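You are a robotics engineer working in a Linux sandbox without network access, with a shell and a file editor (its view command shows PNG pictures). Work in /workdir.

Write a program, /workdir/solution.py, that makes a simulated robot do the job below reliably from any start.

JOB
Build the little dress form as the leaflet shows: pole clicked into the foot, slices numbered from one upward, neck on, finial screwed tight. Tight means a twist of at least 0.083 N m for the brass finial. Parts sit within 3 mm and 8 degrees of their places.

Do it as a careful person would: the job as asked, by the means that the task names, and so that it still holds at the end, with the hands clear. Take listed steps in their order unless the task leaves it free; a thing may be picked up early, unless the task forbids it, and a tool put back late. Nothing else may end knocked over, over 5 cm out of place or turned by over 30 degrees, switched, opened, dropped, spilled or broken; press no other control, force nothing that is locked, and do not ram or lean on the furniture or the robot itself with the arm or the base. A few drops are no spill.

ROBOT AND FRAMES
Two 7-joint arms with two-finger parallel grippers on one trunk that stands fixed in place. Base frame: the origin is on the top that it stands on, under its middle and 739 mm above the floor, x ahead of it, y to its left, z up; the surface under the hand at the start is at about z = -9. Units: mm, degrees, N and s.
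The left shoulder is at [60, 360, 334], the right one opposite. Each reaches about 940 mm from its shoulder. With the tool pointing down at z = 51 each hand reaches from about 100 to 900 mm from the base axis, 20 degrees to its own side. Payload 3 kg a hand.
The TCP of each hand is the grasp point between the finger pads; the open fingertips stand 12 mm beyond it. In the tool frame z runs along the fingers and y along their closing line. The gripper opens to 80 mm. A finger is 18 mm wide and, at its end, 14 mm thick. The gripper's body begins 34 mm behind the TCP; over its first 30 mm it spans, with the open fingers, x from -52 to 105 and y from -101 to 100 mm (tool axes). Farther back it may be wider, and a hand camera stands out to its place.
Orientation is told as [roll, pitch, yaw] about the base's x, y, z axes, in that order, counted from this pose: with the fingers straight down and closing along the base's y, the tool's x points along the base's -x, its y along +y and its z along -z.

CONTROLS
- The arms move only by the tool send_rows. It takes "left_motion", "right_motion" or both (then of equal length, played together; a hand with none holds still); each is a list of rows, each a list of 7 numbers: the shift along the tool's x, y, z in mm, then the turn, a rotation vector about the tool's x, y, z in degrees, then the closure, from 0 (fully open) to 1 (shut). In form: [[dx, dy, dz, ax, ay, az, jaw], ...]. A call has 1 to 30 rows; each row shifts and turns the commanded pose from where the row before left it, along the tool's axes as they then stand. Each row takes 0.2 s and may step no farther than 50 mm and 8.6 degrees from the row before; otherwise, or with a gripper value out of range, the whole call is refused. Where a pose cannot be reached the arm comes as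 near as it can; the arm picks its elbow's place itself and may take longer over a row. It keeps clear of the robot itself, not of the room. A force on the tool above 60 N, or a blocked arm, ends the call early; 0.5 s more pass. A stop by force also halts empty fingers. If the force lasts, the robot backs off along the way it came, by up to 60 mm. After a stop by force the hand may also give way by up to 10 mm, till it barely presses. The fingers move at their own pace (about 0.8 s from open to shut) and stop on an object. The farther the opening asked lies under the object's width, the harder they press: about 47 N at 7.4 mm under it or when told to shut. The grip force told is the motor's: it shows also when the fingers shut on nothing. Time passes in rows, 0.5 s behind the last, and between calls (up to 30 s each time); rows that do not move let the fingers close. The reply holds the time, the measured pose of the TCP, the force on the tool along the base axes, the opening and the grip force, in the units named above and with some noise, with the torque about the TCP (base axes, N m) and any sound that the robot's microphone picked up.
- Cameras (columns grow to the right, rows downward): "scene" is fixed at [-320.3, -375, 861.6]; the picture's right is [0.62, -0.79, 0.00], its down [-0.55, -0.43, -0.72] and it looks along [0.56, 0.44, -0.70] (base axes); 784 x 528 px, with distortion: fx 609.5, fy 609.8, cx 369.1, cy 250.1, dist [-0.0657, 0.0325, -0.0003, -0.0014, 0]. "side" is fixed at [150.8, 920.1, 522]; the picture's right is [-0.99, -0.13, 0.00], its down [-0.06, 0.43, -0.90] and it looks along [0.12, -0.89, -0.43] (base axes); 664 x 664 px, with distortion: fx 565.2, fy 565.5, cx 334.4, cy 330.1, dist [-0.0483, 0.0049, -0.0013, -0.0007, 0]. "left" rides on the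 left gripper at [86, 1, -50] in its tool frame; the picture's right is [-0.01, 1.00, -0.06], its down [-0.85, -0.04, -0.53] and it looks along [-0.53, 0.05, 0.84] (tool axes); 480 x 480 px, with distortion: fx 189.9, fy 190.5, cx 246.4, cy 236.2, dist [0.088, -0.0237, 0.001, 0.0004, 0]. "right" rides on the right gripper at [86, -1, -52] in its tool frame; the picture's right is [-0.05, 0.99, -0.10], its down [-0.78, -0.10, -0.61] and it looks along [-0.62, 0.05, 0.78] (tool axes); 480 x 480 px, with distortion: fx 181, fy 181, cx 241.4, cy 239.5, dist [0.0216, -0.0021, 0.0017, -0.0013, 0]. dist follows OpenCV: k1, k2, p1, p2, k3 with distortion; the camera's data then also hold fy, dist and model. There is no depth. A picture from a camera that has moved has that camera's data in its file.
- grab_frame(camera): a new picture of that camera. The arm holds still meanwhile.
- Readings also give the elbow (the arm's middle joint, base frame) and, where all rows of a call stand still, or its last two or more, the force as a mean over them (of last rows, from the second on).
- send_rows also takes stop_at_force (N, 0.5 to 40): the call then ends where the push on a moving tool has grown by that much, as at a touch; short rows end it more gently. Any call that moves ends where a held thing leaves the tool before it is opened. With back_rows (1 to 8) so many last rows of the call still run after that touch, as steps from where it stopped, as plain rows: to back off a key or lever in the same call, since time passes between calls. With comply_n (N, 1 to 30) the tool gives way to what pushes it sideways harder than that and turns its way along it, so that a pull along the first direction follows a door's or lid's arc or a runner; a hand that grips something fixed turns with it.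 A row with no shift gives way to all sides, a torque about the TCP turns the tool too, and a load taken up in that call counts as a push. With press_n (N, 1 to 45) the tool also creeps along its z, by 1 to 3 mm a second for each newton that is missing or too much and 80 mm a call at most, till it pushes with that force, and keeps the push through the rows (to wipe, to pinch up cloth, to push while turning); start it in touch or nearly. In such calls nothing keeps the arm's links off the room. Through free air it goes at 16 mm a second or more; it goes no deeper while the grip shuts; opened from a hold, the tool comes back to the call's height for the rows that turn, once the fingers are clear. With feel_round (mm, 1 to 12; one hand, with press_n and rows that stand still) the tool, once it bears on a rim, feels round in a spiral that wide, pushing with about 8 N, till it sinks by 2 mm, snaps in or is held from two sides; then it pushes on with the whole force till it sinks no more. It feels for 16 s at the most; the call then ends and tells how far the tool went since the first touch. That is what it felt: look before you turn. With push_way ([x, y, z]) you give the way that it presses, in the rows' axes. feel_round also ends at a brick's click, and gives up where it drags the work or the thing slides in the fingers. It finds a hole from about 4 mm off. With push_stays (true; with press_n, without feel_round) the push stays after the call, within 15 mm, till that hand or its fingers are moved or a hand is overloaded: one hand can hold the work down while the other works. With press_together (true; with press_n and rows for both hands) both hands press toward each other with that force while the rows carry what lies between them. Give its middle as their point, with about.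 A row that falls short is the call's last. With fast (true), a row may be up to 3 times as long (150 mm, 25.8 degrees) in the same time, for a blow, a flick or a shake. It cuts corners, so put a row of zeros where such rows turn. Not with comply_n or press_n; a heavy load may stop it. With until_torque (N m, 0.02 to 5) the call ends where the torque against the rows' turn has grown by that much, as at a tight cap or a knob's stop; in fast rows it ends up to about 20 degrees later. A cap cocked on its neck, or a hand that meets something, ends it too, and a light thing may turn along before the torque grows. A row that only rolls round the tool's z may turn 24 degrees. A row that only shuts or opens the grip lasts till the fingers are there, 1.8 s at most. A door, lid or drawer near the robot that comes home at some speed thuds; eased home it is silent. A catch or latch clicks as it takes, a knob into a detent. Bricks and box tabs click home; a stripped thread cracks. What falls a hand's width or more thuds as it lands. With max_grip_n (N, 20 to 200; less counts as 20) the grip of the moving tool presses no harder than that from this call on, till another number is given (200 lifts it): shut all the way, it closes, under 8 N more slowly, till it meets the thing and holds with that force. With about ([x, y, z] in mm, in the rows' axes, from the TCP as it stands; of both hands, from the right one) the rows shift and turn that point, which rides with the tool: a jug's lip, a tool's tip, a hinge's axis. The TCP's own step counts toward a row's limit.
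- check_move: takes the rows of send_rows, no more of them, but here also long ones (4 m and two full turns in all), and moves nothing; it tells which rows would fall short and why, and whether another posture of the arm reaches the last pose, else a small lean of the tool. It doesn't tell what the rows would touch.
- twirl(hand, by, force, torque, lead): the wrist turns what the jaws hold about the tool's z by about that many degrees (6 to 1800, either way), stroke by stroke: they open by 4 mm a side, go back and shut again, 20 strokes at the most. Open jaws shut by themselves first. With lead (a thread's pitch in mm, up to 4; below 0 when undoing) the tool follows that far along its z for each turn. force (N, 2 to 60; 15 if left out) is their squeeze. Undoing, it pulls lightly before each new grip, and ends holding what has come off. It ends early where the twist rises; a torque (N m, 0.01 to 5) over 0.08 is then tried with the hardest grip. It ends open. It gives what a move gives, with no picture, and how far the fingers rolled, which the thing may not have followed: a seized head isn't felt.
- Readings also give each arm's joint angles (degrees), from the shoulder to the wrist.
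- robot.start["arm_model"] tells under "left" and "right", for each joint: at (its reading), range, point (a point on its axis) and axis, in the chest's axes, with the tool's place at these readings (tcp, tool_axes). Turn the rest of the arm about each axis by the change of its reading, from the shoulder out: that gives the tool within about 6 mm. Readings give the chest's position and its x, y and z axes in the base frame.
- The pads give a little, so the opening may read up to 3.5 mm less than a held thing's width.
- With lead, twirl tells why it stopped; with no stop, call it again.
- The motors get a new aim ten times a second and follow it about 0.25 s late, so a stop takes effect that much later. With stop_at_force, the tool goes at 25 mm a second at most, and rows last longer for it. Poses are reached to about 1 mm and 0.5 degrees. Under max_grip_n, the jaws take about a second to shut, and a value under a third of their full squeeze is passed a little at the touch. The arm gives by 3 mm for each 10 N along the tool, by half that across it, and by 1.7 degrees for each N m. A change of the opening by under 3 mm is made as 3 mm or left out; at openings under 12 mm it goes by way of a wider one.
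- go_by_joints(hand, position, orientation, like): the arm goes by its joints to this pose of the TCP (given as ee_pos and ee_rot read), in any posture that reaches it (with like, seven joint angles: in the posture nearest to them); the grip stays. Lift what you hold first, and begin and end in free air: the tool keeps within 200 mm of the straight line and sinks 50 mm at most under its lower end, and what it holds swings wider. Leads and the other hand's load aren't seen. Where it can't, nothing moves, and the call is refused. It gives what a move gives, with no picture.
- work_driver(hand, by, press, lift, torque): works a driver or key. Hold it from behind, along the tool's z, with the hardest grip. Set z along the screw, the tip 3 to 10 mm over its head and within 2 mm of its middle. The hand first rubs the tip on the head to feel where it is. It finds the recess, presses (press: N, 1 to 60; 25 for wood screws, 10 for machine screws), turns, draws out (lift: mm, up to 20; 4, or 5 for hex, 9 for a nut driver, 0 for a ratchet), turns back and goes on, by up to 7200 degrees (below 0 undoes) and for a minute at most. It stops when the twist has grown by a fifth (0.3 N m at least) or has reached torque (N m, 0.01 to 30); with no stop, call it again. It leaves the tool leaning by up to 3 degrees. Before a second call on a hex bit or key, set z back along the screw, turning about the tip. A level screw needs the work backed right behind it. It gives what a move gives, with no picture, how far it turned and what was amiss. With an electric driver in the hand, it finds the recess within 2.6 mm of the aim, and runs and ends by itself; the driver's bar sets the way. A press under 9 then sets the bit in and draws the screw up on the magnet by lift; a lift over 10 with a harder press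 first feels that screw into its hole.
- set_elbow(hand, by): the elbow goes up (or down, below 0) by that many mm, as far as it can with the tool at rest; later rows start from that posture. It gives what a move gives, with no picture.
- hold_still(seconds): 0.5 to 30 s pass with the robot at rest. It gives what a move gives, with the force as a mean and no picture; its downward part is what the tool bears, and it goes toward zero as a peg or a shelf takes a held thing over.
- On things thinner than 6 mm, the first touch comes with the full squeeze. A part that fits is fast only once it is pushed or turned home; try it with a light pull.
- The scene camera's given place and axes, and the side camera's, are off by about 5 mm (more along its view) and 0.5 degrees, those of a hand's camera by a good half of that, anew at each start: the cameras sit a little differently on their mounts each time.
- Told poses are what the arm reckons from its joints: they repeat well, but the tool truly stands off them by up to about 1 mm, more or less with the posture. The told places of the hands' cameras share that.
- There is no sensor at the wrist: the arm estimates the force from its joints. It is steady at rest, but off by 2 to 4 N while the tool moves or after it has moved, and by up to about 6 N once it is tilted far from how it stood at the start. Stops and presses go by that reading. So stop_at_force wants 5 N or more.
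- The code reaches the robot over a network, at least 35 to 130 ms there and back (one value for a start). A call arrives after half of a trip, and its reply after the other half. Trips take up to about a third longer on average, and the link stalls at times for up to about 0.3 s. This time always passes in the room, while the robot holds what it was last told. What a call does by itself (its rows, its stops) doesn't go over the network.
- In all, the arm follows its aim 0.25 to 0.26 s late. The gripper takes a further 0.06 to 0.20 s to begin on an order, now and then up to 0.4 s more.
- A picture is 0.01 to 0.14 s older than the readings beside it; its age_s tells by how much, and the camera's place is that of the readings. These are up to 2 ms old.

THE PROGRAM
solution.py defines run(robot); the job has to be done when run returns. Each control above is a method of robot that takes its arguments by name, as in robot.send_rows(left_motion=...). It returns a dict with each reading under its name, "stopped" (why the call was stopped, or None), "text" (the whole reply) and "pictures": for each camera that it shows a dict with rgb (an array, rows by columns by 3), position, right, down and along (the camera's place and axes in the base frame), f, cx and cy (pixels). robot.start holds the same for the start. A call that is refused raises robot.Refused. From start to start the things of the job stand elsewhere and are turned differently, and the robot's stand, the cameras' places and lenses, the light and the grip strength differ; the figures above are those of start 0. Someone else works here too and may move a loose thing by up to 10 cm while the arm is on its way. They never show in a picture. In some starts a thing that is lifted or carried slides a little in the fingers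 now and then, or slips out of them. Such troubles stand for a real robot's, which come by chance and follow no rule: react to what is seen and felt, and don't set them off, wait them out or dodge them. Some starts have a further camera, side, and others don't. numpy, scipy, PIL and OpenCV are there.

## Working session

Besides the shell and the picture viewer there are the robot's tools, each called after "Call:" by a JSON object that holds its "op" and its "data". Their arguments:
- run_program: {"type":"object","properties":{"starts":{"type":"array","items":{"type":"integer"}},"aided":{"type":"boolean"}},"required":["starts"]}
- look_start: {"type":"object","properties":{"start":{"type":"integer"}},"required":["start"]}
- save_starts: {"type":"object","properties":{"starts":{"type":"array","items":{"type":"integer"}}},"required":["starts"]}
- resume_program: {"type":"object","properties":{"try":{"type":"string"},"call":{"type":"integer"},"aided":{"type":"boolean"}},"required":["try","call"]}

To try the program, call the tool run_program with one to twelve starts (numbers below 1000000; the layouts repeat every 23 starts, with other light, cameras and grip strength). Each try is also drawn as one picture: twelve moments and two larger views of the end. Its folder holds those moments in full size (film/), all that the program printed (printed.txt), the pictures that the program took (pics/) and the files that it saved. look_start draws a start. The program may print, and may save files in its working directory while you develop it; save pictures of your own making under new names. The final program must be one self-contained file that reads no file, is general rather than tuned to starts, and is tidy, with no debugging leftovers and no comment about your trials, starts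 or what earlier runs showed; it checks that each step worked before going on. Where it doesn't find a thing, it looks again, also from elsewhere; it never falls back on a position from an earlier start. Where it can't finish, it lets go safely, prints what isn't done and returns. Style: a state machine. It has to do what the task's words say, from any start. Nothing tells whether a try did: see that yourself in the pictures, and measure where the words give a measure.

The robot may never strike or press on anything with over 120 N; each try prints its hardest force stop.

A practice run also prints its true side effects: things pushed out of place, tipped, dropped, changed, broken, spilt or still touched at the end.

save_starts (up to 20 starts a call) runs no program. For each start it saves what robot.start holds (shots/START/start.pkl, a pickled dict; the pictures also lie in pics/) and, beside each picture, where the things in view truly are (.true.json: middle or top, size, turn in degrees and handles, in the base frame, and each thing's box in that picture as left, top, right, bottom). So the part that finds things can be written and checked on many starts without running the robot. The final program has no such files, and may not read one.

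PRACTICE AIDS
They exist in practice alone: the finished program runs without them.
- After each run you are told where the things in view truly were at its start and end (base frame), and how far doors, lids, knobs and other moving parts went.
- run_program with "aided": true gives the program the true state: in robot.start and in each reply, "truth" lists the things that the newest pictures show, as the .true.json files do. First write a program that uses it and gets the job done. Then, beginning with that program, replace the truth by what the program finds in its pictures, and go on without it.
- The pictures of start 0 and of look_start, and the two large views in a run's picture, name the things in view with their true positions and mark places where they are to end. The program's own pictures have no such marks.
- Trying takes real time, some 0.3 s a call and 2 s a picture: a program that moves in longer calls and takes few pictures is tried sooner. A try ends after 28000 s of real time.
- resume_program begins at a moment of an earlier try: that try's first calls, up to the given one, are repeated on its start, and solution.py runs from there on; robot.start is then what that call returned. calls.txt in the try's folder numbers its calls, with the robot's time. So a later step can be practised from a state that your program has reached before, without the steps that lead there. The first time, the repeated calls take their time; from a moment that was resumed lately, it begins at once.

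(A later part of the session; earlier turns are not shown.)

Call:
{"op": "run_program", "data": {"starts": [1060,1061,1062,1063,1064,1065,1066,1067,1068,1069,1070,1071]}}

```text
start 1060: the program ran to its end; ended at 699 s after 463 calls; force stops 0; side effects: none; picture: runs/059_start1060/film.png
truly, at the start (base frame, mm): iron foot middle [395.0, -51.0, 26.0], turned -1.0 degrees; number one slice middle [218.0, -55.0, 7.0], turned 89.0 degrees; number two slice middle [348.0, -250.0, 7.0], turned 47.0 degrees; number three slice middle [245.0, 48.0, 7.0], turned -88.0 degrees; number four slice middle [372.0, 233.0, 7.0], turned -45.0 degrees; number five slice middle [445.0, 140.0, 7.0], turned -41.0 degrees; number six slice middle [365.0, 68.0, 7.0], turned 138.0 degrees; number seven slice middle [219.0, -235.0, 7.0], turned -5.0 degrees; number eight slice middle [337.0, -414.0, 4.0], turned -107.0 degrees; wooden neck middle [439.0, 258.0, 8.0], turned 28.0 degrees; flat pole middle [423.0, -167.0, 86.0], turned -88.0 degrees; brass finial middle [479.0, 221.0, 13.0], turned 104.0 degrees; leaflet middle [615.0, -129.0, 126.0], turned -98.0 degrees; orange t-shirt middle [359.0, 439.0, 24.0], its own corners (two of the hem, then the upper outer ends) [[370.0, 404.0, 0.0], [375.0, 431.0, -5.0], [448.0, 491.0, -5.0], [256.0, 418.0, -5.0]], the middle of its top edge [344.0, 484.0, -5.0], 21% lying open; blue work board middle [340.0, -60.0, 8.0], turned -93.0 degrees
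truly, at the end (base frame, mm): iron foot middle [397.0, -51.0, 26.0], turned -28.0 degrees; number one slice middle [397.0, -51.0, 61.0], turned -28.0 degrees; number two slice middle [397.0, -51.0, 75.0], turned -29.0 degrees; number three slice middle [398.0, -51.0, 90.0], turned 151.0 degrees; number four slice middle [397.0, -51.0, 105.0], turned -27.0 degrees; number five slice middle [397.0, -51.0, 120.0], turned -27.0 degrees; number six slice middle [398.0, -51.0, 135.0], turned 152.0 degrees; number seven slice middle [397.0, -51.0, 149.0], turned -27.0 degrees; number eight slice middle [397.0, -51.0, 164.0], turned -29.0 degrees; wooden neck middle [397.0, -51.0, 180.0], turned -28.0 degrees; flat pole middle [397.0, -51.0, 116.0], turned -28.0 degrees; brass finial middle [397.0, -51.0, 204.0], turned 164.0 degrees
LOWER: slice 8 did not go onto the form
The finial has taken a twist of at least 0.23 N m.
The dress form is built.

start 1061: the program ran to its end; ended at 699 s after 422 calls; force stops 0; side effects: none; picture: runs/059_start1061/film.png
truly, at the start (base frame, mm): iron foot middle [368.0, 106.0, 29.0], turned -148.0 degrees; number one slice middle [420.0, 274.0, 8.0], turned -173.0 degrees; number two slice middle [305.0, 246.0, 8.0], turned -92.0 degrees; number three slice middle [218.0, 0.0, 8.0], turned -114.0 degrees; number four slice middle [206.0, 315.0, 8.0], turned -132.0 degrees; number five slice middle [393.0, -37.0, 8.0], turned 150.0 degrees; number six slice middle [319.0, -217.0, 8.0], turned 128.0 degrees; number seven slice middle [204.0, 395.0, 8.0], turned 7.0 degrees; number eight slice middle [524.0, -177.0, 8.0], turned -11.0 degrees; wooden neck middle [392.0, 414.0, 9.0], turned 175.0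 degrees; flat pole middle [458.0, -2.0, 93.0], turned -88.0 degrees; brass finial middle [246.0, 247.0, 15.0], turned -127.0 degrees; leaflet middle [612.0, 177.0, 126.0], turned -83.0 degrees; orange t-shirt middle [262.0, 611.0, 24.0], its own corners (two of the hem, then the upper outer ends) [[279.0, 578.0, 0.0], [280.0, 605.0, -5.0], [340.0, 677.0, -5.0], [164.0, 572.0, -5.0]], the middle of its top edge [239.0, 652.0, -4.0], 21% lying open
truly, at the end (base frame, mm): iron foot middle [368.0, 105.0, 29.0], turned -148.0 degrees; number one slice middle [368.0, 105.0, 66.0], turned -148.0 degrees; number two slice middle [369.0, 105.0, 81.0], turned -148.0 degrees; number three slice middle [369.0, 105.0, 97.0], turned -148.0 degrees; number four slice middle [369.0, 105.0, 113.0], turned -148.0 degrees; number five slice middle [368.0, 105.0, 129.0], turned -149.0 degrees; number six slice middle [368.0, 106.0, 145.0], turned -149.0 degrees; number seven slice middle [368.0, 106.0, 161.0], turned 32.0 degrees; number eight slice middle [368.0, 105.0, 177.0], turned -148.0 degrees; wooden neck middle [368.0, 105.0, 194.0], turned -148.0 degrees; flat pole middle [368.0, 105.0, 125.0], turned -148.0 degrees; brass finial middle [368.0, 105.0, 219.0], turned -175.0 degrees; leaflet middle [612.0, 177.0, 126.0], turned -83.0 degrees
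FETCH: slice 4 is not where it was
The finial has taken a twist of at least 0.22 N m.
The dress form is built.

start 1062: the program ran to its end; ended at 726 s after 443 calls; force stops 0; side effects: none; picture: runs/059_start1062/film.png
truly, at the start (base frame, mm): iron foot middle [334.0, 4.0, 29.0], turned -179.0 degrees; number one slice middle [432.0, -175.0, 9.0], turned -126.0 degrees; number two slice middle [226.0, 159.0, 8.0], turned -115.0 degrees; number three slice middle [453.0, -27.0, 9.0], turned 0.0 degrees; number four slice middle [370.0, 208.0, 9.0], turned -149.0 degrees; number five slice middle [472.0, 140.0, 9.0], turned 155.0 degrees; number six slice middle [244.0, -215.0, 9.0], turned 46.0 degrees; number seven slice middle [261.0, -89.0, 9.0], turned 80.0 degrees; number eight slice middle [415.0, -340.0, 9.0], turned 48.0 degrees; wooden neck middle [290.0, 296.0, 10.0], turned 41.0 degrees; flat pole middle [445.0, -113.0, 89.0], turned 85.0 degrees; brass finial middle [247.0, 325.0, 14.0], turned -128.0 degrees; leaflet middle [638.0, -47.0, 129.0], turned -94.0 degrees; blue work board middle [364.0, -4.0, 11.0], turned -95.0 degrees; orange t-shirt middle [374.0, 519.0, 27.0], its own corners (two of the hem, then the upper outer ends) [[384.0, 483.0, 3.0], [390.0, 510.0, -2.0], [463.0, 569.0, -3.0], [270.0, 499.0, -2.0]], the middle of its top edge [359.0, 563.0, -2.0], 21% lying open
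truly, at the end (base frame, mm): iron foot middle [334.0, 4.0, 29.0], turned 172.0 degrees; number one slice middle [335.0, 4.0, 63.0], turned 174.0 degrees; number two slice middle [334.0, 4.0, 78.0], turned 169.0 degrees; number three slice middle [335.0, 3.0, 93.0], turned -7.0 degrees; number four slice middle [334.0, 4.0, 108.0], turned 173.0 degrees; number five slice middle [335.0, 4.0, 123.0], turned 172.0 degrees; number six slice middle [335.0, 4.0, 137.0], turned -8.0 degrees; number seven slice middle [335.0, 3.0, 152.0], turned -7.0 degrees; number eight slice middle [335.0, 4.0, 167.0], turned 173.0 degrees; wooden neck middle [334.0, 3.0, 183.0], turned -7.0 degrees; flat pole middle [334.0, 4.0, 119.0], turned 172.0 degrees; brass finial middle [334.0, 4.0, 207.0], turned 66.0 degrees
FETCH: slice 5 did not come up
FETCH: slice 6 is not where it was
INSPECT: the neck is not to be seen in its place
The finial has taken a twist of at least 0.13 N m.
The dress form is built.

start 1063: the program ran to its end; ended at 826 s after 507 calls; force stops 0; side effects: none; picture: runs/059_start1063/film.png
truly, at the start (base frame, mm): iron foot middle [307.0, 14.0, 25.0], turned -3.0 degrees; number one slice middle [318.0, -149.0, 5.0], turned 116.0 degrees; number two slice middle [219.0, 213.0, 4.0], turned -68.0 degrees; number three slice middle [188.0, -55.0, 5.0], turned 86.0 degrees; number four slice middle [444.0, 29.0, 5.0], turned 82.0 degrees; number five slice middle [360.0, 224.0, 5.0], turned 136.0 degrees; number six slice middle [215.0, -251.0, 5.0], turned 22.0 degrees; number seven slice middle [393.0, 142.0, 5.0], turned -112.0 degrees; number eight slice middle [418.0, -276.0, 5.0], turned -64.0 degrees; wooden neck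 middle [312.0, 322.0, 6.0], turned -63.0 degrees; flat pole middle [411.0, -100.0, 85.0], turned 81.0 degrees; brass finial middle [446.0, 311.0, 12.0], turned 13.0 degrees; leaflet middle [601.0, -25.0, 125.0], turned -99.0 degrees; blue work board middle [339.0, 16.0, 7.0], turned -99.0 degrees; orange t-shirt middle [389.0, 536.0, 23.0], its own corners (two of the hem, then the upper outer ends) [[397.0, 500.0, -1.0], [404.0, 526.0, -7.0], [482.0, 579.0, -7.0], [284.0, 524.0, -7.0]], the middle of its top edge [378.0, 582.0, -6.0], 21% lying open
truly, at the end (base frame, mm): iron foot middle [307.0, 14.0, 25.0], turned -4.0 degrees; number one slice middle [307.0, 15.0, 60.0], turned 175.0 degrees; number two slice middle [307.0, 14.0, 75.0], turned 175.0 degrees; number three slice middle [307.0, 14.0, 90.0], turned -4.0 degrees; number four slice middle [307.0, 14.0, 104.0], turned -4.0 degrees; number five slice middle [307.0, 14.0, 119.0], turned 175.0 degrees; number six slice middle [307.0, 14.0, 134.0], turned -5.0 degrees; number seven slice middle [307.0, 14.0, 149.0], turned 177.0 degrees; number eight slice middle [307.0, 15.0, 164.0], turned -4.0 degrees; wooden neck middle [307.0, 14.0, 180.0], turned -2.0 degrees; flat pole middle [307.0, 14.0, 115.0], turned 176.0 degrees; brass finial middle [307.0, 14.0, 205.0], turned 68.0 degrees
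FETCH: the fingers missed slice 6
The finial has taken a twist of at least 0.11 N m.
The dress form is built.

start 1064: the program ran to its end; ended at 758 s after 472 calls; force stops 0; side effects: none; picture: runs/059_start1064/film.png
truly, at the start (base frame, mm): iron foot middle [285.0, -44.0, 24.0], turned 6.0 degrees; number one slice middle [168.0, -106.0, 4.0], turned 135.0 degrees; number two slice middle [183.0, 235.0, 3.0], turned 114.0 degrees; number three slice middle [180.0, -271.0, 4.0], turned -145.0 degrees; number four slice middle [441.0, 144.0, 4.0], turned 68.0 degrees; number five slice middle [426.0, 287.0, 4.0], turned -80.0 degrees; number six slice middle [328.0, 190.0, 4.0], turned -165.0 degrees; number seven slice middle [306.0, -177.0, 4.0], turned -150.0 degrees; number eight slice middle [392.0, -282.0, 4.0], turned -172.0 degrees; wooden neck middle [237.0, 116.0, 5.0], turned 178.0 degrees; flat pole middle [373.0, -117.0, 84.0], turned 82.0 degrees; brass finial middle [234.0, 314.0, 11.0], turned 73.0 degrees; leaflet middle [561.0, -38.0, 124.0], turned -98.0 degrees; blue work board middle [299.0, -3.0, 5.0], turned -98.0 degrees
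truly, at the end (base frame, mm): iron foot middle [284.0, -44.0, 24.0], turned 5.0 degrees; number one slice middle [285.0, -44.0, 58.0], turned -174.0 degrees; number two slice middle [284.0, -44.0, 73.0], turned 4.0 degrees; number three slice middle [285.0, -44.0, 88.0], turned -175.0 degrees; number four slice middle [284.0, -44.0, 103.0], turned 1.0 degrees; number five slice middle [284.0, -44.0, 118.0], turned -176.0 degrees; number six slice middle [284.0, -44.0, 133.0], turned -176.0 degrees; number seven slice middle [285.0, -44.0, 148.0], turned -177.0 degrees; number eight slice middle [284.0, -44.0, 163.0], turned -178.0 degrees; wooden neck middle [284.0, -44.0, 179.0], turned -175.0 degrees; flat pole middle [284.0, -44.0, 114.0], turned -176.0 degrees; brass finial middle [284.0, -44.0, 203.0], turned -177.0 degrees
SET_DOWN: the right arm was stopped on its way: stopped (right hand): the held thing left the tool; the commanded pose is now the measured one
FETCH: slice 8 did not come up
The finial has taken a twist of at least 0.19 N m.
The dress form is built.

start 1065: the program ran to its end; ended at 628 s after 392 calls; force stops 0; side effects: none; picture: runs/059_start1065/film.png
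truly, at the start (base frame, mm): iron foot middle [307.0, 40.0, 26.0], turned -170.0 degrees; number one slice middle [276.0, 342.0, 5.0], turned 60.0 degrees; number two slice middle [208.0, 218.0, 4.0], turned -52.0 degrees; number three slice middle [179.0, -4.0, 3.0], turned 53.0 degrees; number four slice middle [460.0, 181.0, 5.0], turned -128.0 degrees; number five slice middle [345.0, 195.0, 5.0], turned 109.0 degrees; number six slice middle [286.0, -239.0, 5.0], turned 53.0 degrees; number seven slice middle [430.0, 83.0, 5.0], turned 13.0 degrees; number eight slice middle [462.0, -284.0, 5.0], turned -9.0 degrees; wooden neck middle [349.0, 286.0, 6.0], turned 134.0 degrees; flat pole middle [428.0, -97.0, 90.0], turned 84.0 degrees; brass finial middle [492.0, 289.0, 12.0], turned 50.0 degrees; leaflet middle [609.0, -12.0, 124.0], turned -97.0 degrees; orange t-shirt middle [374.0, 540.0, 22.0], its own corners (two of the hem, then the upper outer ends) [[384.0, 505.0, -2.0], [390.0, 531.0, -8.0], [465.0, 588.0, -8.0], [270.0, 524.0, -8.0]], the middle of its top edge [361.0, 585.0, -7.0], 21% lying open
truly, at the end (base frame, mm): iron foot middle [308.0, 40.0, 26.0], turned -170.0 degrees; number one slice middle [308.0, 40.0, 63.0], turned 10.0 degrees; number two slice middle [308.0, 40.0, 79.0], turned -171.0 degrees; number three slice middle [308.0, 39.0, 95.0], turned 11.0 degrees; number four slice middle [308.0, 39.0, 110.0], turned -169.0 degrees; number five slice middle [308.0, 40.0, 126.0], turned -168.0 degrees; number six slice middle [308.0, 40.0, 142.0], turned 7.0 degrees; number seven slice middle [307.0, 40.0, 158.0], turned 10.0 degrees; number eight slice middle [308.0, 40.0, 174.0], turned 11.0 degrees; wooden neck middle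 [308.0, 40.0, 191.0], turned -170.0 degrees; flat pole middle [308.0, 40.0, 122.0], turned -170.0 degrees; brass finial middle [308.0, 40.0, 217.0], turned -112.0 degrees
The finial has taken a twist of at least 0.34 N m.
The dress form is built.

start 1066: the program ran to its end; ended at 732 s after 457 calls; force stops 0; side effects: none; picture: runs/059_start1066/film.png
truly, at the start (base frame, mm): iron foot middle [319.0, -173.0, 30.0], turned 97.0 degrees; number one slice middle [301.0, -433.0, 11.0], turned -165.0 degrees; number two slice middle [269.0, -29.0, 11.0], turned -153.0 degrees; number three slice middle [138.0, -161.0, 5.0], turned 48.0 degrees; number four slice middle [502.0, 149.0, 9.0], turned -53.0 degrees; number five slice middle [437.0, -164.0, 11.0], turned 178.0 degrees; number six slice middle [341.0, -289.0, 11.0], turned -96.0 degrees; number seven slice middle [412.0, 4.0, 11.0], turned -170.0 degrees; number eight slice middle [457.0, -404.0, 11.0], turned 176.0 degrees; wooden neck middle [424.0, 162.0, 12.0], turned 83.0 degrees; flat pole middle [426.0, -254.0, 90.0], turned -92.0 degrees; brass finial middle [207.0, 158.0, 15.0], turned -2.0 degrees; leaflet middle [594.0, -145.0, 130.0], turned -93.0 degrees; blue work board middle [340.0, -150.0, 12.0], turned -92.0 degrees
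truly, at the end (base frame, mm): iron foot middle [319.0, -173.0, 30.0], turned 96.0 degrees; number one slice middle [320.0, -173.0, 64.0], turned 96.0 degrees; number two slice middle [319.0, -173.0, 79.0], turned 96.0 degrees; number three slice middle [319.0, -173.0, 94.0], turned 96.0 degrees; number four slice middle [320.0, -173.0, 109.0], turned -84.0 degrees; number five slice middle [320.0, -173.0, 123.0], turned 96.0 degrees; number six slice middle [320.0, -173.0, 138.0], turned -84.0 degrees; number seven slice middle [319.0, -173.0, 153.0], turned 96.0 degrees; number eight slice middle [319.0, -173.0, 168.0], turned 97.0 degrees; wooden neck middle [319.0, -173.0, 183.0], turned 96.0 degrees; flat pole middle [319.0, -173.0, 119.0], turned -83.0 degrees; brass finial middle [319.0, -173.0, 207.0], turned -147.0 degrees; leaflet middle [594.0, -145.0, 130.0], turned -93.0 degrees; orange t-shirt middle [324.0, 372.0, 28.0], its own corners (two of the hem, then the upper outer ends) [[336.0, 338.0, 4.0], [340.0, 365.0, -1.0], [410.0, 427.0, -1.0], [221.0, 347.0, -1.0]], the middle of its top edge [307.0, 416.0, 0.0], 21% lying open
FETCH: slice 4 did not come up
The finial has taken a twist of at least 0.09 N m.
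The dress form is built.

start 1067: the program ran to its end; ended at 633 s after 439 calls; force stops 0; side effects: none; picture: runs/059_start1067/film.png
truly, at the start (base frame, mm): iron foot middle [382.0, -170.0, 26.0], turned -93.0 degrees; number one slice middle [446.0, 27.0, 6.0], turned 91.0 degrees; number two slice middle [265.0, -166.0, 6.0], turned 117.0 degrees; number three slice middle [229.0, 67.0, 6.0], turned 104.0 degrees; number four slice middle [383.0, 218.0, 1.0], turned -24.0 degrees; number five slice middle [381.0, -287.0, 6.0], turned -14.0 degrees; number six slice middle [369.0, -36.0, 6.0], turned -115.0 degrees; number seven slice middle [406.0, -413.0, 6.0], turned -3.0 degrees; number eight slice middle [559.0, -432.0, 5.0], turned 19.0 degrees; wooden neck middle [453.0, 104.0, 7.0], turned 129.0 degrees; flat pole middle [476.0, -249.0, 86.0], turned -86.0 degrees; brass finial middle [281.0, 173.0, 11.0], turned -40.0 degrees; blue work board middle [375.0, -156.0, 8.0], turned -84.0 degrees; leaflet middle [636.0, -98.0, 126.0], turned -84.0 degrees; orange t-shirt middle [289.0, 371.0, 24.0], its own corners (two of the hem, then the upper outer ends) [[306.0, 339.0, 0.0], [306.0, 366.0, -6.0], [367.0, 438.0, -6.0], [191.0, 333.0, -6.0]], the middle of its top edge [266.0, 413.0, -5.0], 21% lying open
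truly, at the end (base frame, mm): iron foot middle [383.0, -168.0, 26.0], turned -93.0 degrees; number one slice middle [384.0, -168.0, 61.0], turned 88.0 degrees; number two slice middle [383.0, -168.0, 76.0], turned 84.0 degrees; number three slice middle [384.0, -168.0, 91.0], turned 87.0 degrees; number four slice middle [384.0, -168.0, 106.0], turned 87.0 degrees; number five slice middle [384.0, -168.0, 120.0], turned 87.0 degrees; number six slice middle [383.0, -168.0, 135.0], turned 84.0 degrees; number seven slice middle [384.0, -168.0, 150.0], turned -93.0 degrees; number eight slice middle [383.0, -168.0, 166.0], turned 87.0 degrees; wooden neck middle [383.0, -168.0, 182.0], turned 87.0 degrees; flat pole middle [383.0, -168.0, 116.0], turned 87.0 degrees; brass finial middle [383.0, -168.0, 206.0], turned -140.0 degrees
LOWER: the neck did not go onto the form
The finial has taken a twist of at least 0.21 N m.
The dress form is built.

start 1068: the program ran to its end; ended at 921 s after 579 calls; force stops 0; side effects: none; picture: runs/059_start1068/film.png
truly, at the start (base frame, mm): iron foot middle [330.0, -15.0, 27.0], turned -97.0 degrees; number one slice middle [223.0, -326.0, 6.0], turned 18.0 degrees; number two slice middle [200.0, 169.0, 5.0], turned 18.0 degrees; number three slice middle [356.0, -258.0, 7.0], turned -83.0 degrees; number four slice middle [357.0, 349.0, 4.0], turned -52.0 degrees; number five slice middle [430.0, 9.0, 7.0], turned 129.0 degrees; number six slice middle [176.0, -116.0, 7.0], turned -28.0 degrees; number seven slice middle [312.0, 131.0, 7.0], turned 65.0 degrees; number eight slice middle [304.0, -121.0, 7.0], turned -67.0 degrees; wooden neck middle [471.0, 291.0, 8.0], turned -26.0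 degrees; flat pole middle [390.0, -119.0, 87.0], turned -105.0 degrees; brass finial middle [245.0, 277.0, 13.0], turned -9.0 degrees; leaflet middle [587.0, -56.0, 126.0], turned -99.0 degrees; blue work board middle [321.0, 0.0, 8.0], turned -101.0 degrees
truly, at the end (base frame, mm): iron foot middle [329.0, -15.0, 27.0], turned -104.0 degrees; number one slice middle [329.0, -14.0, 61.0], turned 75.0 degrees; number two slice middle [329.0, -15.0, 76.0], turned 75.0 degrees; number three slice middle [329.0, -14.0, 92.0], turned 74.0 degrees; number four slice middle [329.0, -14.0, 107.0], turned 74.0 degrees; number five slice middle [329.0, -15.0, 122.0], turned 79.0 degrees; number six slice middle [329.0, -15.0, 137.0], turned 76.0 degrees; number seven slice middle [329.0, -15.0, 152.0], turned 75.0 degrees; number eight slice middle [329.0, -14.0, 167.0], turned 76.0 degrees; wooden neck middle [329.0, -14.0, 183.0], turned 75.0 degrees; flat pole middle [329.0, -15.0, 118.0], turned -104.0 degrees; brass finial middle [329.0, -15.0, 207.0], turned -82.0 degrees
LOWER: slice 1 did not go onto the form
LINE_UP: the right arm was stopped on its way: stopped (right hand): the held thing left the tool; the commanded pose is now the measured one
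LINE_UP: the left arm was stopped on its way: stopped (left hand): the held thing left the tool; the commanded pose is now the measured one
LOWER: the neck did not go onto the form
LOWER: the neck did not go onto the form
The finial has taken a twist of at least 0.11 N m.
The dress form is built.

start 1069: the program ran to its end; ended at 674 s after 406 calls; force stops 0; side effects: none; picture: runs/059_start1069/film.png
truly, at the start (base frame, mm): iron foot middle [343.0, -45.0, 27.0], turned -171.0 degrees; number one slice middle [334.0, 76.0, 6.0], turned 137.0 degrees; number two slice middle [204.0, 91.0, 6.0], turned -121.0 degrees; number three slice middle [196.0, -92.0, 4.0], turned -113.0 degrees; number four slice middle [396.0, 290.0, 6.0], turned -101.0 degrees; number five slice middle [450.0, -6.0, 6.0], turned -115.0 degrees; number six slice middle [383.0, -226.0, 6.0], turned 121.0 degrees; number seven slice middle [523.0, -337.0, 6.0], turned -112.0 degrees; number eight slice middle [276.0, -320.0, 6.0], turned 44.0 degrees; wooden neck middle [454.0, 175.0, 7.0], turned 111.0 degrees; flat pole middle [462.0, -162.0, 91.0], turned 95.0 degrees; brass finial middle [412.0, 183.0, 13.0], turned 108.0 degrees; leaflet middle [622.0, -43.0, 125.0], turned -84.0 degrees
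truly, at the end (base frame, mm): iron foot middle [343.0, -44.0, 27.0], turned -172.0 degrees; number one slice middle [344.0, -45.0, 64.0], turned -172.0 degrees; number two slice middle [344.0, -45.0, 80.0], turned -172.0 degrees; number three slice middle [344.0, -45.0, 96.0], turned -172.0 degrees; number four slice middle [343.0, -45.0, 112.0], turned -172.0 degrees; number five slice middle [343.0, -44.0, 128.0], turned -172.0 degrees; number six slice middle [343.0, -44.0, 143.0], turned -172.0 degrees; number seven slice middle [343.0, -44.0, 159.0], turned 8.0 degrees; number eight slice middle [343.0, -44.0, 175.0], turned 7.0 degrees; wooden neck middle [343.0, -45.0, 192.0], turned -173.0 degrees; flat pole middle [343.0, -44.0, 123.0], turned -173.0 degrees; brass finial middle [343.0, -44.0, 218.0], turned 97.0 degrees
The finial has taken a twist of at least 0.27 N m.
The dress form is built.

start 1070: the program ran to its end; ended at 740 s after 439 calls; force stops 0; side effects: none; picture: runs/059_start1070/film.png
truly, at the start (base frame, mm): iron foot middle [304.0, -76.0, 25.0], turned -106.0 degrees; number one slice middle [334.0, 72.0, 4.0], turned -162.0 degrees; number two slice middle [230.0, 216.0, 4.0], turned 135.0 degrees; number three slice middle [197.0, -84.0, 4.0], turned 46.0 degrees; number four slice middle [413.0, 166.0, 4.0], turned -101.0 degrees; number five slice middle [440.0, -33.0, 4.0], turned 28.0 degrees; number six slice middle [261.0, -222.0, 4.0], turned 152.0 degrees; number seven slice middle [204.0, -383.0, 4.0], turned -139.0 degrees; number eight slice middle [410.0, -393.0, 4.0], turned 133.0 degrees; wooden neck middle [364.0, 248.0, 5.0], turned 55.0 degrees; flat pole middle [400.0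, -184.0, 87.0], turned 84.0 degrees; brass finial middle [195.0, 59.0, 11.0], turned 4.0 degrees; leaflet middle [590.0, -78.0, 123.0], turned -99.0 degrees; blue work board middle [320.0, -68.0, 6.0], turned -96.0 degrees; orange t-shirt middle [354.0, 446.0, 21.0], its own corners (two of the hem, then the upper outer ends) [[363.0, 411.0, -3.0], [370.0, 437.0, -8.0], [446.0, 493.0, -8.0], [250.0, 431.0, -8.0]], the middle of its top edge [342.0, 492.0, -8.0], 21% lying open
truly, at the end (base frame, mm): iron foot middle [304.0, -77.0, 25.0], turned -125.0 degrees; number one slice middle [304.0, -77.0, 60.0], turned -125.0 degrees; number two slice middle [304.0, -77.0, 76.0], turned 55.0 degrees; number three slice middle [304.0, -77.0, 91.0], turned -122.0 degrees; number four slice middle [304.0, -77.0, 107.0], turned -124.0 degrees; number five slice middle [303.0, -77.0, 122.0], turned 55.0 degrees; number six slice middle [304.0, -77.0, 137.0], turned 57.0 degrees; number seven slice middle [304.0, -77.0, 153.0], turned -125.0 degrees; number eight slice middle [304.0, -77.0, 168.0], turned 57.0 degrees; wooden neck middle [304.0, -77.0, 185.0], turned -124.0 degrees; flat pole middle [304.0, -77.0, 118.0], turned 55.0 degrees; brass finial middle [304.0, -77.0, 210.0], turned -80.0 degrees
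FETCH: slice 5 is not where it was
FETCH: the fingers met something on the way to slice 5
INSPECT: the neck is not to be seen in its place
The finial has taken a twist of at least 0.17 N m.
The dress form is built.

start 1071: the program ran to its end; ended at 699 s after 431 calls; force stops 0; side effects: none; picture: runs/059_start1071/film.png
truly, at the start (base frame, mm): iron foot middle [289.0, 6.0, 32.0], turned -179.0 degrees; number one slice middle [376.0, -186.0, 11.0], turned -156.0 degrees; number two slice middle [370.0, 328.0, 11.0], turned 165.0 degrees; number three slice middle [162.0, -4.0, 11.0], turned 179.0 degrees; number four slice middle [447.0, 188.0, 11.0], turned -167.0 degrees; number five slice middle [226.0, 352.0, 11.0], turned 132.0 degrees; number six slice middle [165.0, -146.0, 11.0], turned -124.0 degrees; number seven slice middle [320.0, 178.0, 11.0], turned 100.0 degrees; number eight slice middle [400.0, -312.0, 11.0], turned 73.0 degrees; wooden neck middle [300.0, 277.0, 12.0], turned 12.0 degrees; flat pole middle [393.0, -96.0, 96.0], turned 81.0 degrees; brass finial middle [463.0, 338.0, 18.0], turned -42.0 degrees; leaflet middle [592.0, 19.0, 130.0], turned -98.0 degrees; orange t-shirt middle [365.0, 547.0, 28.0], its own corners (two of the hem, then the upper outer ends) [[373.0, 511.0, 4.0], [380.0, 538.0, -2.0], [457.0, 591.0, -2.0], [260.0, 535.0, -2.0]], the middle of its top edge [353.0, 593.0, -1.0], 21% lying open; blue work board middle [316.0, 27.0, 13.0], turned -99.0 degrees
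truly, at the end (base frame, mm): iron foot middle [289.0, 6.0, 32.0], turned -179.0 degrees; number one slice middle [289.0, 7.0, 69.0], turned -179.0 degrees; number two slice middle [290.0, 7.0, 85.0], turned -180.0 degrees; number three slice middle [289.0, 7.0, 101.0], turned -180.0 degrees; number four slice middle [290.0, 6.0, 117.0], turned -180.0 degrees; number five slice middle [289.0, 6.0, 132.0], turned -180.0 degrees; number six slice middle [289.0, 6.0, 148.0], turned -177.0 degrees; number seven slice middle [289.0, 6.0, 164.0], turned 2.0 degrees; number eight slice middle [290.0, 6.0, 180.0], turned 0.0 degrees; wooden neck middle [290.0, 6.0, 197.0], turned 0.0 degrees; flat pole middle [289.0, 6.0, 128.0], turned -180.0 degrees; brass finial middle [289.0, 6.0, 223.0], turned -137.0 degrees
SURVEY: the leaflet is not in sight
FETCH: slice 3 did not come up
The finial has taken a twist of at least 0.21 N m.
The dress form is built.
```

```bash
cd /workdir && for r in 1060 1070 1066 1063 1062; do echo == $r; grep -n "twist" runs/059_start$r/log.txt | tail -12; done; cat dev/part.sh; cat src/50_room.py
```

```text
== 1060
244:   twist -0.02/0.04 [ 0.6  1.9 -0.3] [396.8 -52.3 203.9] 87.4
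248:   twist -0.01/0.04 [-0.1  2.2  0.8] [396.9 -52.3 203.5] 90.9
253:   twist -0.01/0.04 [-0.4  3.2  0. ] [396.6 -52.2 204.6] -131.8
258:   twist -0.01/0.04 [0.7 1.5 0.1] [397.1 -52.3 204.4] 90.8
263:   twist 0.07/0.04 [ 0.7  1.4 -1.3] [397.  -51.7 204. ] 8.9
268:   twist 0.07/0.04 [0.3 0.5 0.4] [397.1 -52.  203.9] -158.1
273:   twist 0.13/0.06 [ 2.7  1.8 -0.3] [396.6 -52.  204.4] -168.5
278:   twist 0.16/0.09 [0.6 0.2 1.9] [396.4 -52.4 204.9] -175.6
283:   twist 0.27/0.04 [ 0.6  0.  -0.5] [396.6 -51.9 204.5] -166.1
288:   twist 0.07/0.04 [-0.1  0.3  0.6] [397.  -51.7 204.3] -171.4
293:   twist 0.31/0.04 [0.9 1.4 1.6] [396.1 -51.5 204.4] -156.4
294:The finial has taken a twist of at least 0.23 N m.
== 1070
243:   twist -0.08/0.09 [-2.5  0.3  2.9] [303.9 -75.2 212.8] -181.0
247:   twist 0.01/0.04 [ 0.2 -1.8  4.5] [303.5 -77.1 209.5] -176.2
251:   twist 0.00/0.03 [-1.1 -0.3  1.6] [304.  -77.3 209.3] -180.0
255:   twist 0.02/0.04 [0.  0.6 2.4] [304.  -77.7 209.9] -175.4
259:   twist -0.01/0.04 [-1.6  0.1  1.7] [303.9 -77.4 209.5] -179.4
263:   twist 0.00/0.06 [-1.   0.8  1.9] [304.2 -77.5 209.4] -174.8
267:   twist 0.00/0.04 [-0.9  0.5  3.3] [304.  -77.9 209.1] -178.9
271:   twist 0.17/0.16 [ 0.  -0.3  1.8] [303.9 -77.6 208.9] -174.9
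276:   twist 0.09/0.10 [-0.5  0.3  4.5] [304.7 -77.3 209.5] 74.6
281:   twist 0.22/0.05 [-0.4  0.   3. ] [303.7 -77.7 210.6] 86.1
286:   twist 0.21/0.04 [-0.8  1.2  2. ] [304.4 -76.6 210. ] 74.8
287:The finial has taken a twist of at least 0.17 N m.
== 1066
255:   twist -0.01/0.07 [ 1.4  1.  -1.1] [ 319.9 -173.7  208.6] 60.1
259:   twist 0.01/0.04 [ 1.5  0.7 -0.2] [ 320.  -173.9  207.6] 67.0
264:   twist 0.00/0.04 [ 0.9  2.  -0.9] [ 319.6 -172.9  208.2] -49.4
268:   twist 0.02/0.09 [ 1.7  2.7 -0.1] [ 319.5 -173.1  207.9] 64.4
273:   twist 0.01/0.04 [0.8 0.1 0.1] [ 319.6 -173.   208.5] -99.5
277:   twist -0.02/0.14 [1.8 0.4 0.5] [ 319.6 -173.   207.5] 57.1
281:   twist 0.03/0.10 [ 0.6  1.9 -0.2] [ 319.  -172.7  207.7] 64.4
285:   twist 0.00/0.18 [0.7 2.2 1.5] [ 319.3 -173.3  207.9] 57.8
290:   twist 0.33/0.04 [0.8 2.8 0.7] [ 319.2 -172.5  208.1] -80.1
295:   twist 0.06/0.04 [ 1.5  1.4 -0.1] [ 319.6 -172.9  208.5] -156.5
300:   twist 0.14/0.05 [1.1 1.5 0.7] [ 320.3 -172.   208.2] -163.8
301:The finial has taken a twist of at least 0.09 N m.
== 1063
250:   twist 0.00/0.04 [ 0.  -2.4  0.2] [307.3  13.9 204.9] 83.3
255:   twist 0.02/0.04 [-0.2 -2.4  0.5] [307.   14.3 205.3] -137.8
260:   twist 0.02/0.05 [ 0.1 -0.4 -0.6] [306.7  14.3 205.7] -136.5
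264:   twist -0.01/0.20 [-0.1 -1.3 -0.9] [307.2  13.4 204.5] 85.5
268:   twist 0.00/0.06 [ 0.3 -2.6 -0.4] [306.8  13.6 204. ] 89.9
273:   twist 0.02/0.05 [-0.1 -1.6  0.4] [307.   14.4 204.8] -37.9
277:   twist 0.03/0.04 [ 0.6 -1.7 -1.6] [307.3  14.2 204.9] 84.5
282:   twist 0.03/0.05 [ 0.5 -1.1 -0.1] [306.9  13.9 206.1] -152.9
287:   twist 0.13/0.05 [-1.2 -1.1 -0.5] [307.1  13.9 205.3] -155.3
292:   twist 0.17/0.06 [-0.1 -1.1  1.2] [307.1  14.  205.3] -164.6
297:   twist 0.28/0.13 [-0.4 -2.2  0.7] [306.1  13.9 205.5] -176.3
298:The finial has taken a twist of at least 0.11 N m.
== 1062
232:   twist 0.00/0.10 [-1.6 -1.4 -0.1] [334.6   3.9 210.9] 81.2
236:   twist 0.00/0.04 [-1.2 -0.8  0. ] [334.3   4.1 206.9] 86.5
240:   twist 0.00/0.04 [-0.4 -0.9 -0.2] [334.4   4.2 207. ] 89.7
244:   twist -0.08/0.03 [-0.4 -2.4 -1.2] [334.6   4.  207. ] 85.8
248:   twist 0.00/0.04 [-1.  -1.5 -0.2] [334.6   4.1 206.8] 90.3
252:   twist -0.01/0.04 [-1.7 -1.8 -0.2] [334.8   4.2 206.8] 85.8
256:   twist 0.00/0.05 [-1.1 -1.  -0.2] [334.6   4.2 206.8] 89.5
261:   twist 0.17/0.04 [-0.2 -1.2  0.4] [334.4   4.5 206.8] 76.1
266:   twist 0.14/0.08 [-0.7 -1.4 -0.7] [335.1   4.7 207.7] -173.8
271:   twist 0.21/0.06 [-0.5 -0.8  0.8] [334.3   4.3 207.4] -156.1
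272:The finial has taken a twist of at least 0.13 N m.
#!/bin/bash
# part.sh RUN PART [lines]
awk -v p="$2" '/^[a-z_]+ [a-z0-9]+ call/{on=($2==p)} on' runs/$1/log.txt | grep -v -E "reads|knob|hover off|eyes|err mean" | sed 's/; the c.*//; s/send_rows //' | cut -c1-150 | head -${3:-60}
# ---------------------------------------------------------------- the room and the ways through it

class Trouble(Exception):
    """A step did not go as it should."""


def block(name, xs, ys, zs, T=np.eye(4)):
    return Body(name, Shape([Solid(corners(xs, ys, zs))]), T)


class Room:
    """What is known of everything that the arms have to keep clear of."""

    GIVE = 3.0  # surfaces count as this much lower, so that fingertips may come down close to them

    def __init__(self, shoulders):
        self.things = {}
        self.table, self.board, self.scale = 0.0, None, 1.0
        self.plates = [(shoulder + [-30, 0, -333], (132, 98)) for shoulder in shoulders]
        post = Shape([Solid(disc(55, -20, 16), disc(52, 64, 16)),
                      Solid(corners([-115, 66], [-28, 28], [86, 101]), disc(32, 64, 16)),
                      Solid(disc(20, 100, 16), disc(20, 700, 16) - [150, 0, 0])])
        base = Shape([Solid(disc(104, -333, 32), disc(104, -185, 32), disc(75, -155, 32))])
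        self.stand = [Body("stand", post, np.eye(4))] + [Body("stand", base, pose(shoulder)) for shoulder in shoulders] + [
            block("plate", [-a, a], [-b, b], [-20, -self.GIVE], pose(top)) for top, (a, b) in self.plates]
        self.around = [block("bench", [100, 800], [-700, 700], [-20, 195]),
                       Body("bench", Shape([Solid(corners([500, 800], [-700, 700], [195]),
                                                  corners([550, 800], [-700, 700], [275]))]), np.eye(4)),
                       block("wall", [-800, 800], [-900, -490], [-20, 1200]),
                       block("shelf", [330, 900], [-900, 900], [790, 1200])]

    def furnish(self, board, scale):
        """Sets the table, the walls and the shelf by the work board. Its x points away from the robot."""
        self.board, self.scale, self.table = board, scale, board[2, 3] - BOARD[2] * scale
        depth, length = BOARD[:2] * scale
        self.around = [block("table", [-900, 900], [-1200, 1200], [-200, -BOARD[2] * scale - self.GIVE], board),
                       block("board", [-depth, depth], [-length, length], [-20, -self.GIVE], board),
                       block("wall", [-900, 900], [-1200, -635], [-20, 1200], board),
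                       block("wall", [350, 900], [-1200, 1200], [-20, 1200], board),
                       block("shelf", [20, 900], [-1200, 1200], [795, 1200], board)]

    def others(self, name):
        return [body for other, body in self.things.items() if other != name]

    def over_board(self, points, rim):
        return (np.abs(apply(inv(self.board), points)[..., :2]) < BOARD[:2] * self.scale + rim).all(-1)

    def near_board(self, points, rim):
        return points[self.over_board(points, rim)]

    def floor(self, points, rim=3.0):
        """The height of the table, board or plate under each point, their rims taken so much farther out."""
        heights = np.full(points.shape[:-1], self.table)
        heights[self.over_board(points, rim)] = self.board[2, 3]
        for top, size in self.plates:
            heights[(np.abs(points - top)[..., :2] < np.add(size, rim)).all(-1)] = top[2]
        return heights

    def gaps(self, middles, radii, skip=()):
        """The least gap between each set of balls and the room."""
        bodies = self.stand + self.around + [body for name, body in self.things.items() if name not in skip]
        return np.min([body.gap(middles, radii).min(-1) for body in bodies], 0)


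class Arm:
    """One arm: its readings, its moves, and the planning of them."""

    MARGIN = 16.0
    LIGHT, HARD = 20, 200  # limits of the squeeze, in N
    SWIVELS = (0, 20, -20, 40, -40, 60, -60)

    def __init__(self, side, link):
        self.side, self.link = side, link
        self.outward = 1 if side == "left" else -1
        start = link.readings
        chest = pose(start["chest position"])
        chest[:3, :3] = np.transpose(start["chest axes"])
        self.chain = Chain(start["arm_model"][side], chest)
        self.eye = Eye(start["pictures"][side], self.T)
        self.palm = palm_balls(self.eye.mount[:3, 3])
        self.aim, self.opening = self.T, 80.0
        self.held = None  # the body in the fingers, with its pose in the tool's frame
        self.room = self.other = None
        self.refused = []  # postures to which the robot has found no way
        self.park = tool_pose((480, 350 * self.outward, 450))
        self.park_q = self.chain.solve([self.park])[0][0]

    def reading(self, name):
        return np.array(self.link.readings[f"{self.side}_{name}"], float)

    @property
    def T(self):
        return tool_pose(self.reading("ee_pos"), self.reading("ee_rot"))

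    @property
    def q(self):
        return self.reading("joint angles")

    @property
    def width(self):
        return float(self.reading("width"))

    @property
    def gripping(self):
        return self.width > 6 and self.reading("finger_force") > 5

    @property
    def release(self):
        """The opening at which the fingers are clear of what they grip."""
        return min(80, self.width + (6 if self.held and by_wall(self.held) else 14))

    @property
    def stowed(self):
        return np.abs(self.q - self.park_q).max() < 10

    # planning

    def reluctance(self, body):
        """What it costs to use this arm rather than the other one."""
        return 1.5 * self.stowed + (body.T[1, 3] * self.outward < 0)

    def hand(self, opening=None):
        """Balls that cover the hand as it is, with its load, or else bare at a given opening."""
        groups = [finger_balls(self.width if opening is None else opening), self.palm]
        if self.held and opening is None:
            core = row_of(*self.held.world(np.outer([6, self.held.shape.height - 6], UP)), 12)
            groups.append(balls((self.held.outline, 0), (core, 5)))
        return np.vstack(groups)

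    def hand_gaps(self, tools, opening, skip=()):
        """The least gap between the bare hand and the room, for each tool pose."""
        hand = self.hand(opening)
        return self.room.gaps(apply_each(tools, hand[:, :3]), hand[:, 3], skip)

    def clearance(self, q, opening=None, skip=(), other_q=None):
        """The least gap between this arm and anything else, itself included, for each posture."""
        middles, radii, links = self.chain.cover(q, self.hand(opening))
        moving = links >= 2
        gaps = self.room.gaps(middles[:, moving], (radii + 8 * (links < 6))[moving], skip)
        other_q = self.other.q if other_q is None else other_q
        theirs, sizes, _ = self.other.chain.cover(other_q[None], HAND_ROUGH)
        apart = cdist(middles.reshape(-1, 3), theirs[0]).reshape(len(q), len(radii), -1) - radii[:, None] - sizes
        far, near = links >= 5, links <= 1
        own = norm(middles[:, far, None] - middles[:, None, near], axis=-1) - radii[far, None] - radii[near]
        return np.min([gaps, apart.min((1, 2)) - ROBOT_GAP, own.min((1, 2)) - ROBOT_GAP], 0)

    def postures(self, paths, **options):
        """For each path of tool poses: the best posture at each pose, its least clearance, and the cost of the swivel."""
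        paths = np.asarray(paths)
        best = np.zeros((*paths.shape[:2], 7)), np.full(len(paths), -99.0), np.zeros(len(paths))
        merit = np.full(len(paths), -99.0)
        for swivel in self.SWIVELS:
            cost = abs(swivel) / 8
            todo = np.flatnonzero(merit < self.MARGIN + 4 - cost)
            if not len(todo):
                break
            q, spare = self.chain.solve(paths[todo].reshape(-1, 4, 4), swivel)
            q, spare = q.reshape(len(todo), -1, 7), spare.reshape(len(todo), -1).min(1)
            good = (spare > 1.5) & (np.abs(np.diff(q, axis=1)) < 100).all((1, 2))
            for refused in self.refused:
                good &= (np.abs(q - refused)[..., 1:6].max(2) > 10).all(1)
            if good.any():
                todo, q, spare = todo[good], q[good], spare[good]
                gaps = self.clearance(q.reshape(-1, 7), **options).reshape(len(todo), -1).min(1)
                worth = np.minimum(gaps, self.MARGIN + 4) - cost - np.maximum(8 - spare, 0)
                better = worth > merit[todo]
                merit[todo[better]] = worth[better]
                for store, values in zip(best, (q, gaps, np.full(len(todo), cost))):
                    store[todo[better]] = values[better]
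        return best

    def roll_room(self, way):
        """By how many degrees the tool can roll where it stands, clockwise (way 1) or back (way -1)."""
        chain, turns = self.chain, np.arange(10, 300, 10)
        q = self.q + np.outer(way * turns, np.eye(7)[6]) * np.sign(chain.axes[6] @ chain.tool[:3, 2])
        free = (np.minimum(q - chain.low, chain.high - q)[:, 6] > 20) & (self.clearance(q, 50, ["form"]) > 5)
        return 10 * np.append(free, False).argmin()

    def stations(self, ends, breadth):
        """Clear postures over and around two end postures; a greater breadth gives more, and more varied ones."""
        chance, poses = np.random.default_rng(breadth), []
        for T in self.chain.forward(ends):
            inward, yaw = np.array([340 - T[0, 3], -T[1, 3], 0]), yaw_of(T @ DOWN)
            for rise, share in product((0, 50, 110, 180, 260), (0, 0.3, 0.65)):
                if rise or share:
                    poses.append(moved(T if rise < 100 else tool_pose(T[:3, 3], (0, 0, yaw)), share * inward + [0, 0, rise]))
            for _ in range(40 * breadth):
                shift = chance.normal(0, 60, 3) + chance.random() * inward + [0, 0, chance.uniform(0, 260)]
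                poses.append(tool_pose(T[:3, 3] + shift, (0, 0, yaw + chance.normal(0, 40))))
                poses.append(moved(T, chance.normal(0, 35, 3) + [0, 0, 30]))
        q, gaps, _ = self.postures(np.array([T for T in poses if T[2, 3] < 480])[:, None])
        return q[gaps > self.MARGIN, 0]

    def route(self, goal, barred, breadth=0):
        """Postures that lead from here to a goal posture with straight joint moves between them."""
        ends = np.array([self.q, goal])
        nodes = np.vstack([ends, self.stations(ends, breadth)])
        slack = np.minimum(self.clearance(nodes) - 3, self.MARGIN)
        costs = 25 + norm((nodes[:, None] - nodes) * [1, 1, 0.5, 1, 0.3, 0.3, 0.3], axis=-1)
        for a, b in barred:
            costs[np.ix_(np.abs(nodes - a).max(1) < 6, np.abs(nodes - b).max(1) < 6)] = np.inf
        checked = set()
        while len(checked) < 400:
            lengths, before = dijkstra(costs, indices=0, return_predecessors=True)
            if np.isinf(lengths[1]):
                break
            path = [1]
            while path[0]:
                path.insert(0, before[path[0]])
            hops = set(zip(path, path[1:])) - checked
            if not hops:
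                return nodes[path[1:]]
            for a, b in hops:
                share = np.linspace(0, 1, int(costs[a, b] / 2.5))
                least = np.minimum(slack[a] + 25 * share, slack[b] + 25 * (1 - share)).clip(max=self.MARGIN - 3)
                if (self.clearance(nodes[a] + share[:, None] * (nodes[b] - nodes[a])) < least).any():
                    costs[a, b] = np.inf
                checked.add((a, b))
        if breadth < 2:
            return self.route(goal, barred, breadth + 1)
        raise Trouble(f"no clear way for the {self.side} arm")

    # moving

    def travel(self, T, q=None):
        """Goes through free air to a tool pose."""
        if q is None:
            q, gaps, _ = self.postures([[T]])
            if gaps[0] < 3:
                raise Trouble(f"no room for the {self.side} arm")
            q = q[0, 0]
        barred = []
        while len(barred) < 8:
            way = self.route(q, barred)
            for node, goal in zip(way, [*self.chain.forward(way)[:-1], T]):
                angles = Rotation.from_matrix((goal @ DOWN)[:3, :3]).as_euler("xyz", degrees=True)
                try:
                    reply = self.link.call("go_by_joints", hand=self.side, position=goal[:3, 3].tolist(),
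                                           orientation=angles.tolist(), like=node.tolist())
                except self.link.robot.Refused:
                    barred.append((self.q, node))
                    break
                self.aim = self.T if reply["stopped"] else goal
                if reply["stopped"]:
                    raise Trouble(f"the {self.side} arm was stopped on its way: {reply['stopped']}")
            else:
                return
        self.refused.append(q)
        raise Trouble(f"the {self.side} arm was refused its way")

    def rows(self, rows, **options):
        """Sends rows of shift and turn at the present opening, and tells whether they were stopped or fell short."""
        jaw = 1 - self.opening / 80
        for first in range(0, len(rows), 30):
            motion = [[*map(float, row), jaw] for row in rows[first:first + 30]]
            reply = self.link.call("send_rows", **{f"{self.side}_motion": motion}, **options)
            if reply["stopped"] or "out of reach" in reply["text"]:
                self.aim = self.T
                return True
            for row in motion:
                self.aim = self.aim @ nudge(np.r_[row[:3], np.radians(row[3:6])])
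        return False

    def slide(self, T, step=20.0, **options):
        """Goes straight to a tool pose, and tells whether it was stopped on the way."""
        shift, turn = np.split(between(self.aim, T), 2)
        count = int(max(norm(shift) / step, np.degrees(norm(turn)) / 6)) + 1
        turned = Rotation.from_rotvec(np.arange(count)[:, None] * turn / count)
        return self.rows(np.c_[turned.inv().apply(shift / count), np.tile(np.degrees(turn) / count, (count, 1))], **options)

    def rise(self, height, step=20.0, **options):
        return self.slide(moved(self.aim, (0, 0, height)), step, **options)

    def withdraw(self, height):
        """Goes up, unless the hand is over everything already."""
        if self.aim[2, 3] < 260:
            self.rise(height)

    def slide_exactly(self, T):
        """Goes straight to a tool pose, and tries again while the readings put the tool or its load beside it."""
        point = self.held.T if self.held else np.eye(4)
        self.slide(T)
        for _ in range(2):
            if flat_gap(self.T @ point, T @ point) > 0.6:
                self.rise(3)
                self.slide(T)

    def roll(self, angle, step, axis=DOWN, **options):
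        """Turns clockwise about the z of a pose in the tool's frame, and tells whether that was stopped."""
        shift, turn = np.split(between(np.eye(4), axis @ pose(angles=(0, 0, -np.sign(angle) * step)) @ inv(axis)), 2)
        return self.rows([np.r_[shift, np.degrees(turn)]] * int(abs(angle) / step), **options)

    def stow(self):
        if not self.stowed:
            self.travel(self.park, self.park_q)

    def set_jaws(self, opening, squeeze=HARD):
        self.opening = float(np.clip(opening, 0, 80))
        self.rows(np.zeros((3, 6)), max_grip_n=squeeze)

    def clasp(self, opening, squeeze):
        """Shuts the fingers lightly, and harder only once they have met something. Tells whether they have."""
        self.set_jaws(opening, self.LIGHT)
        if self.gripping and squeeze > self.LIGHT:
            self.set_jaws(opening, squeeze)
        return self.gripping

    def let_go(self):
        if self.gripping:
            self.set_jaws(self.release)
        self.held = None

    def look(self, load=None):
        return View(self.link.robot.grab_frame(camera=self.side)["pictures"][self.side], self.eye, self.width, load)


class Link:
    """The robot, with its newest readings and the sounds that it has heard."""

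    def __init__(self, robot):
        self.robot, self.readings, self.sounds = robot, dict(robot.start), ""

    def call(self, control, **arguments):
        reply = getattr(self.robot, control)(**arguments)
        self.readings.update(reply)
        self.sounds += str(reply.get("heard", ""))
        return reply
```

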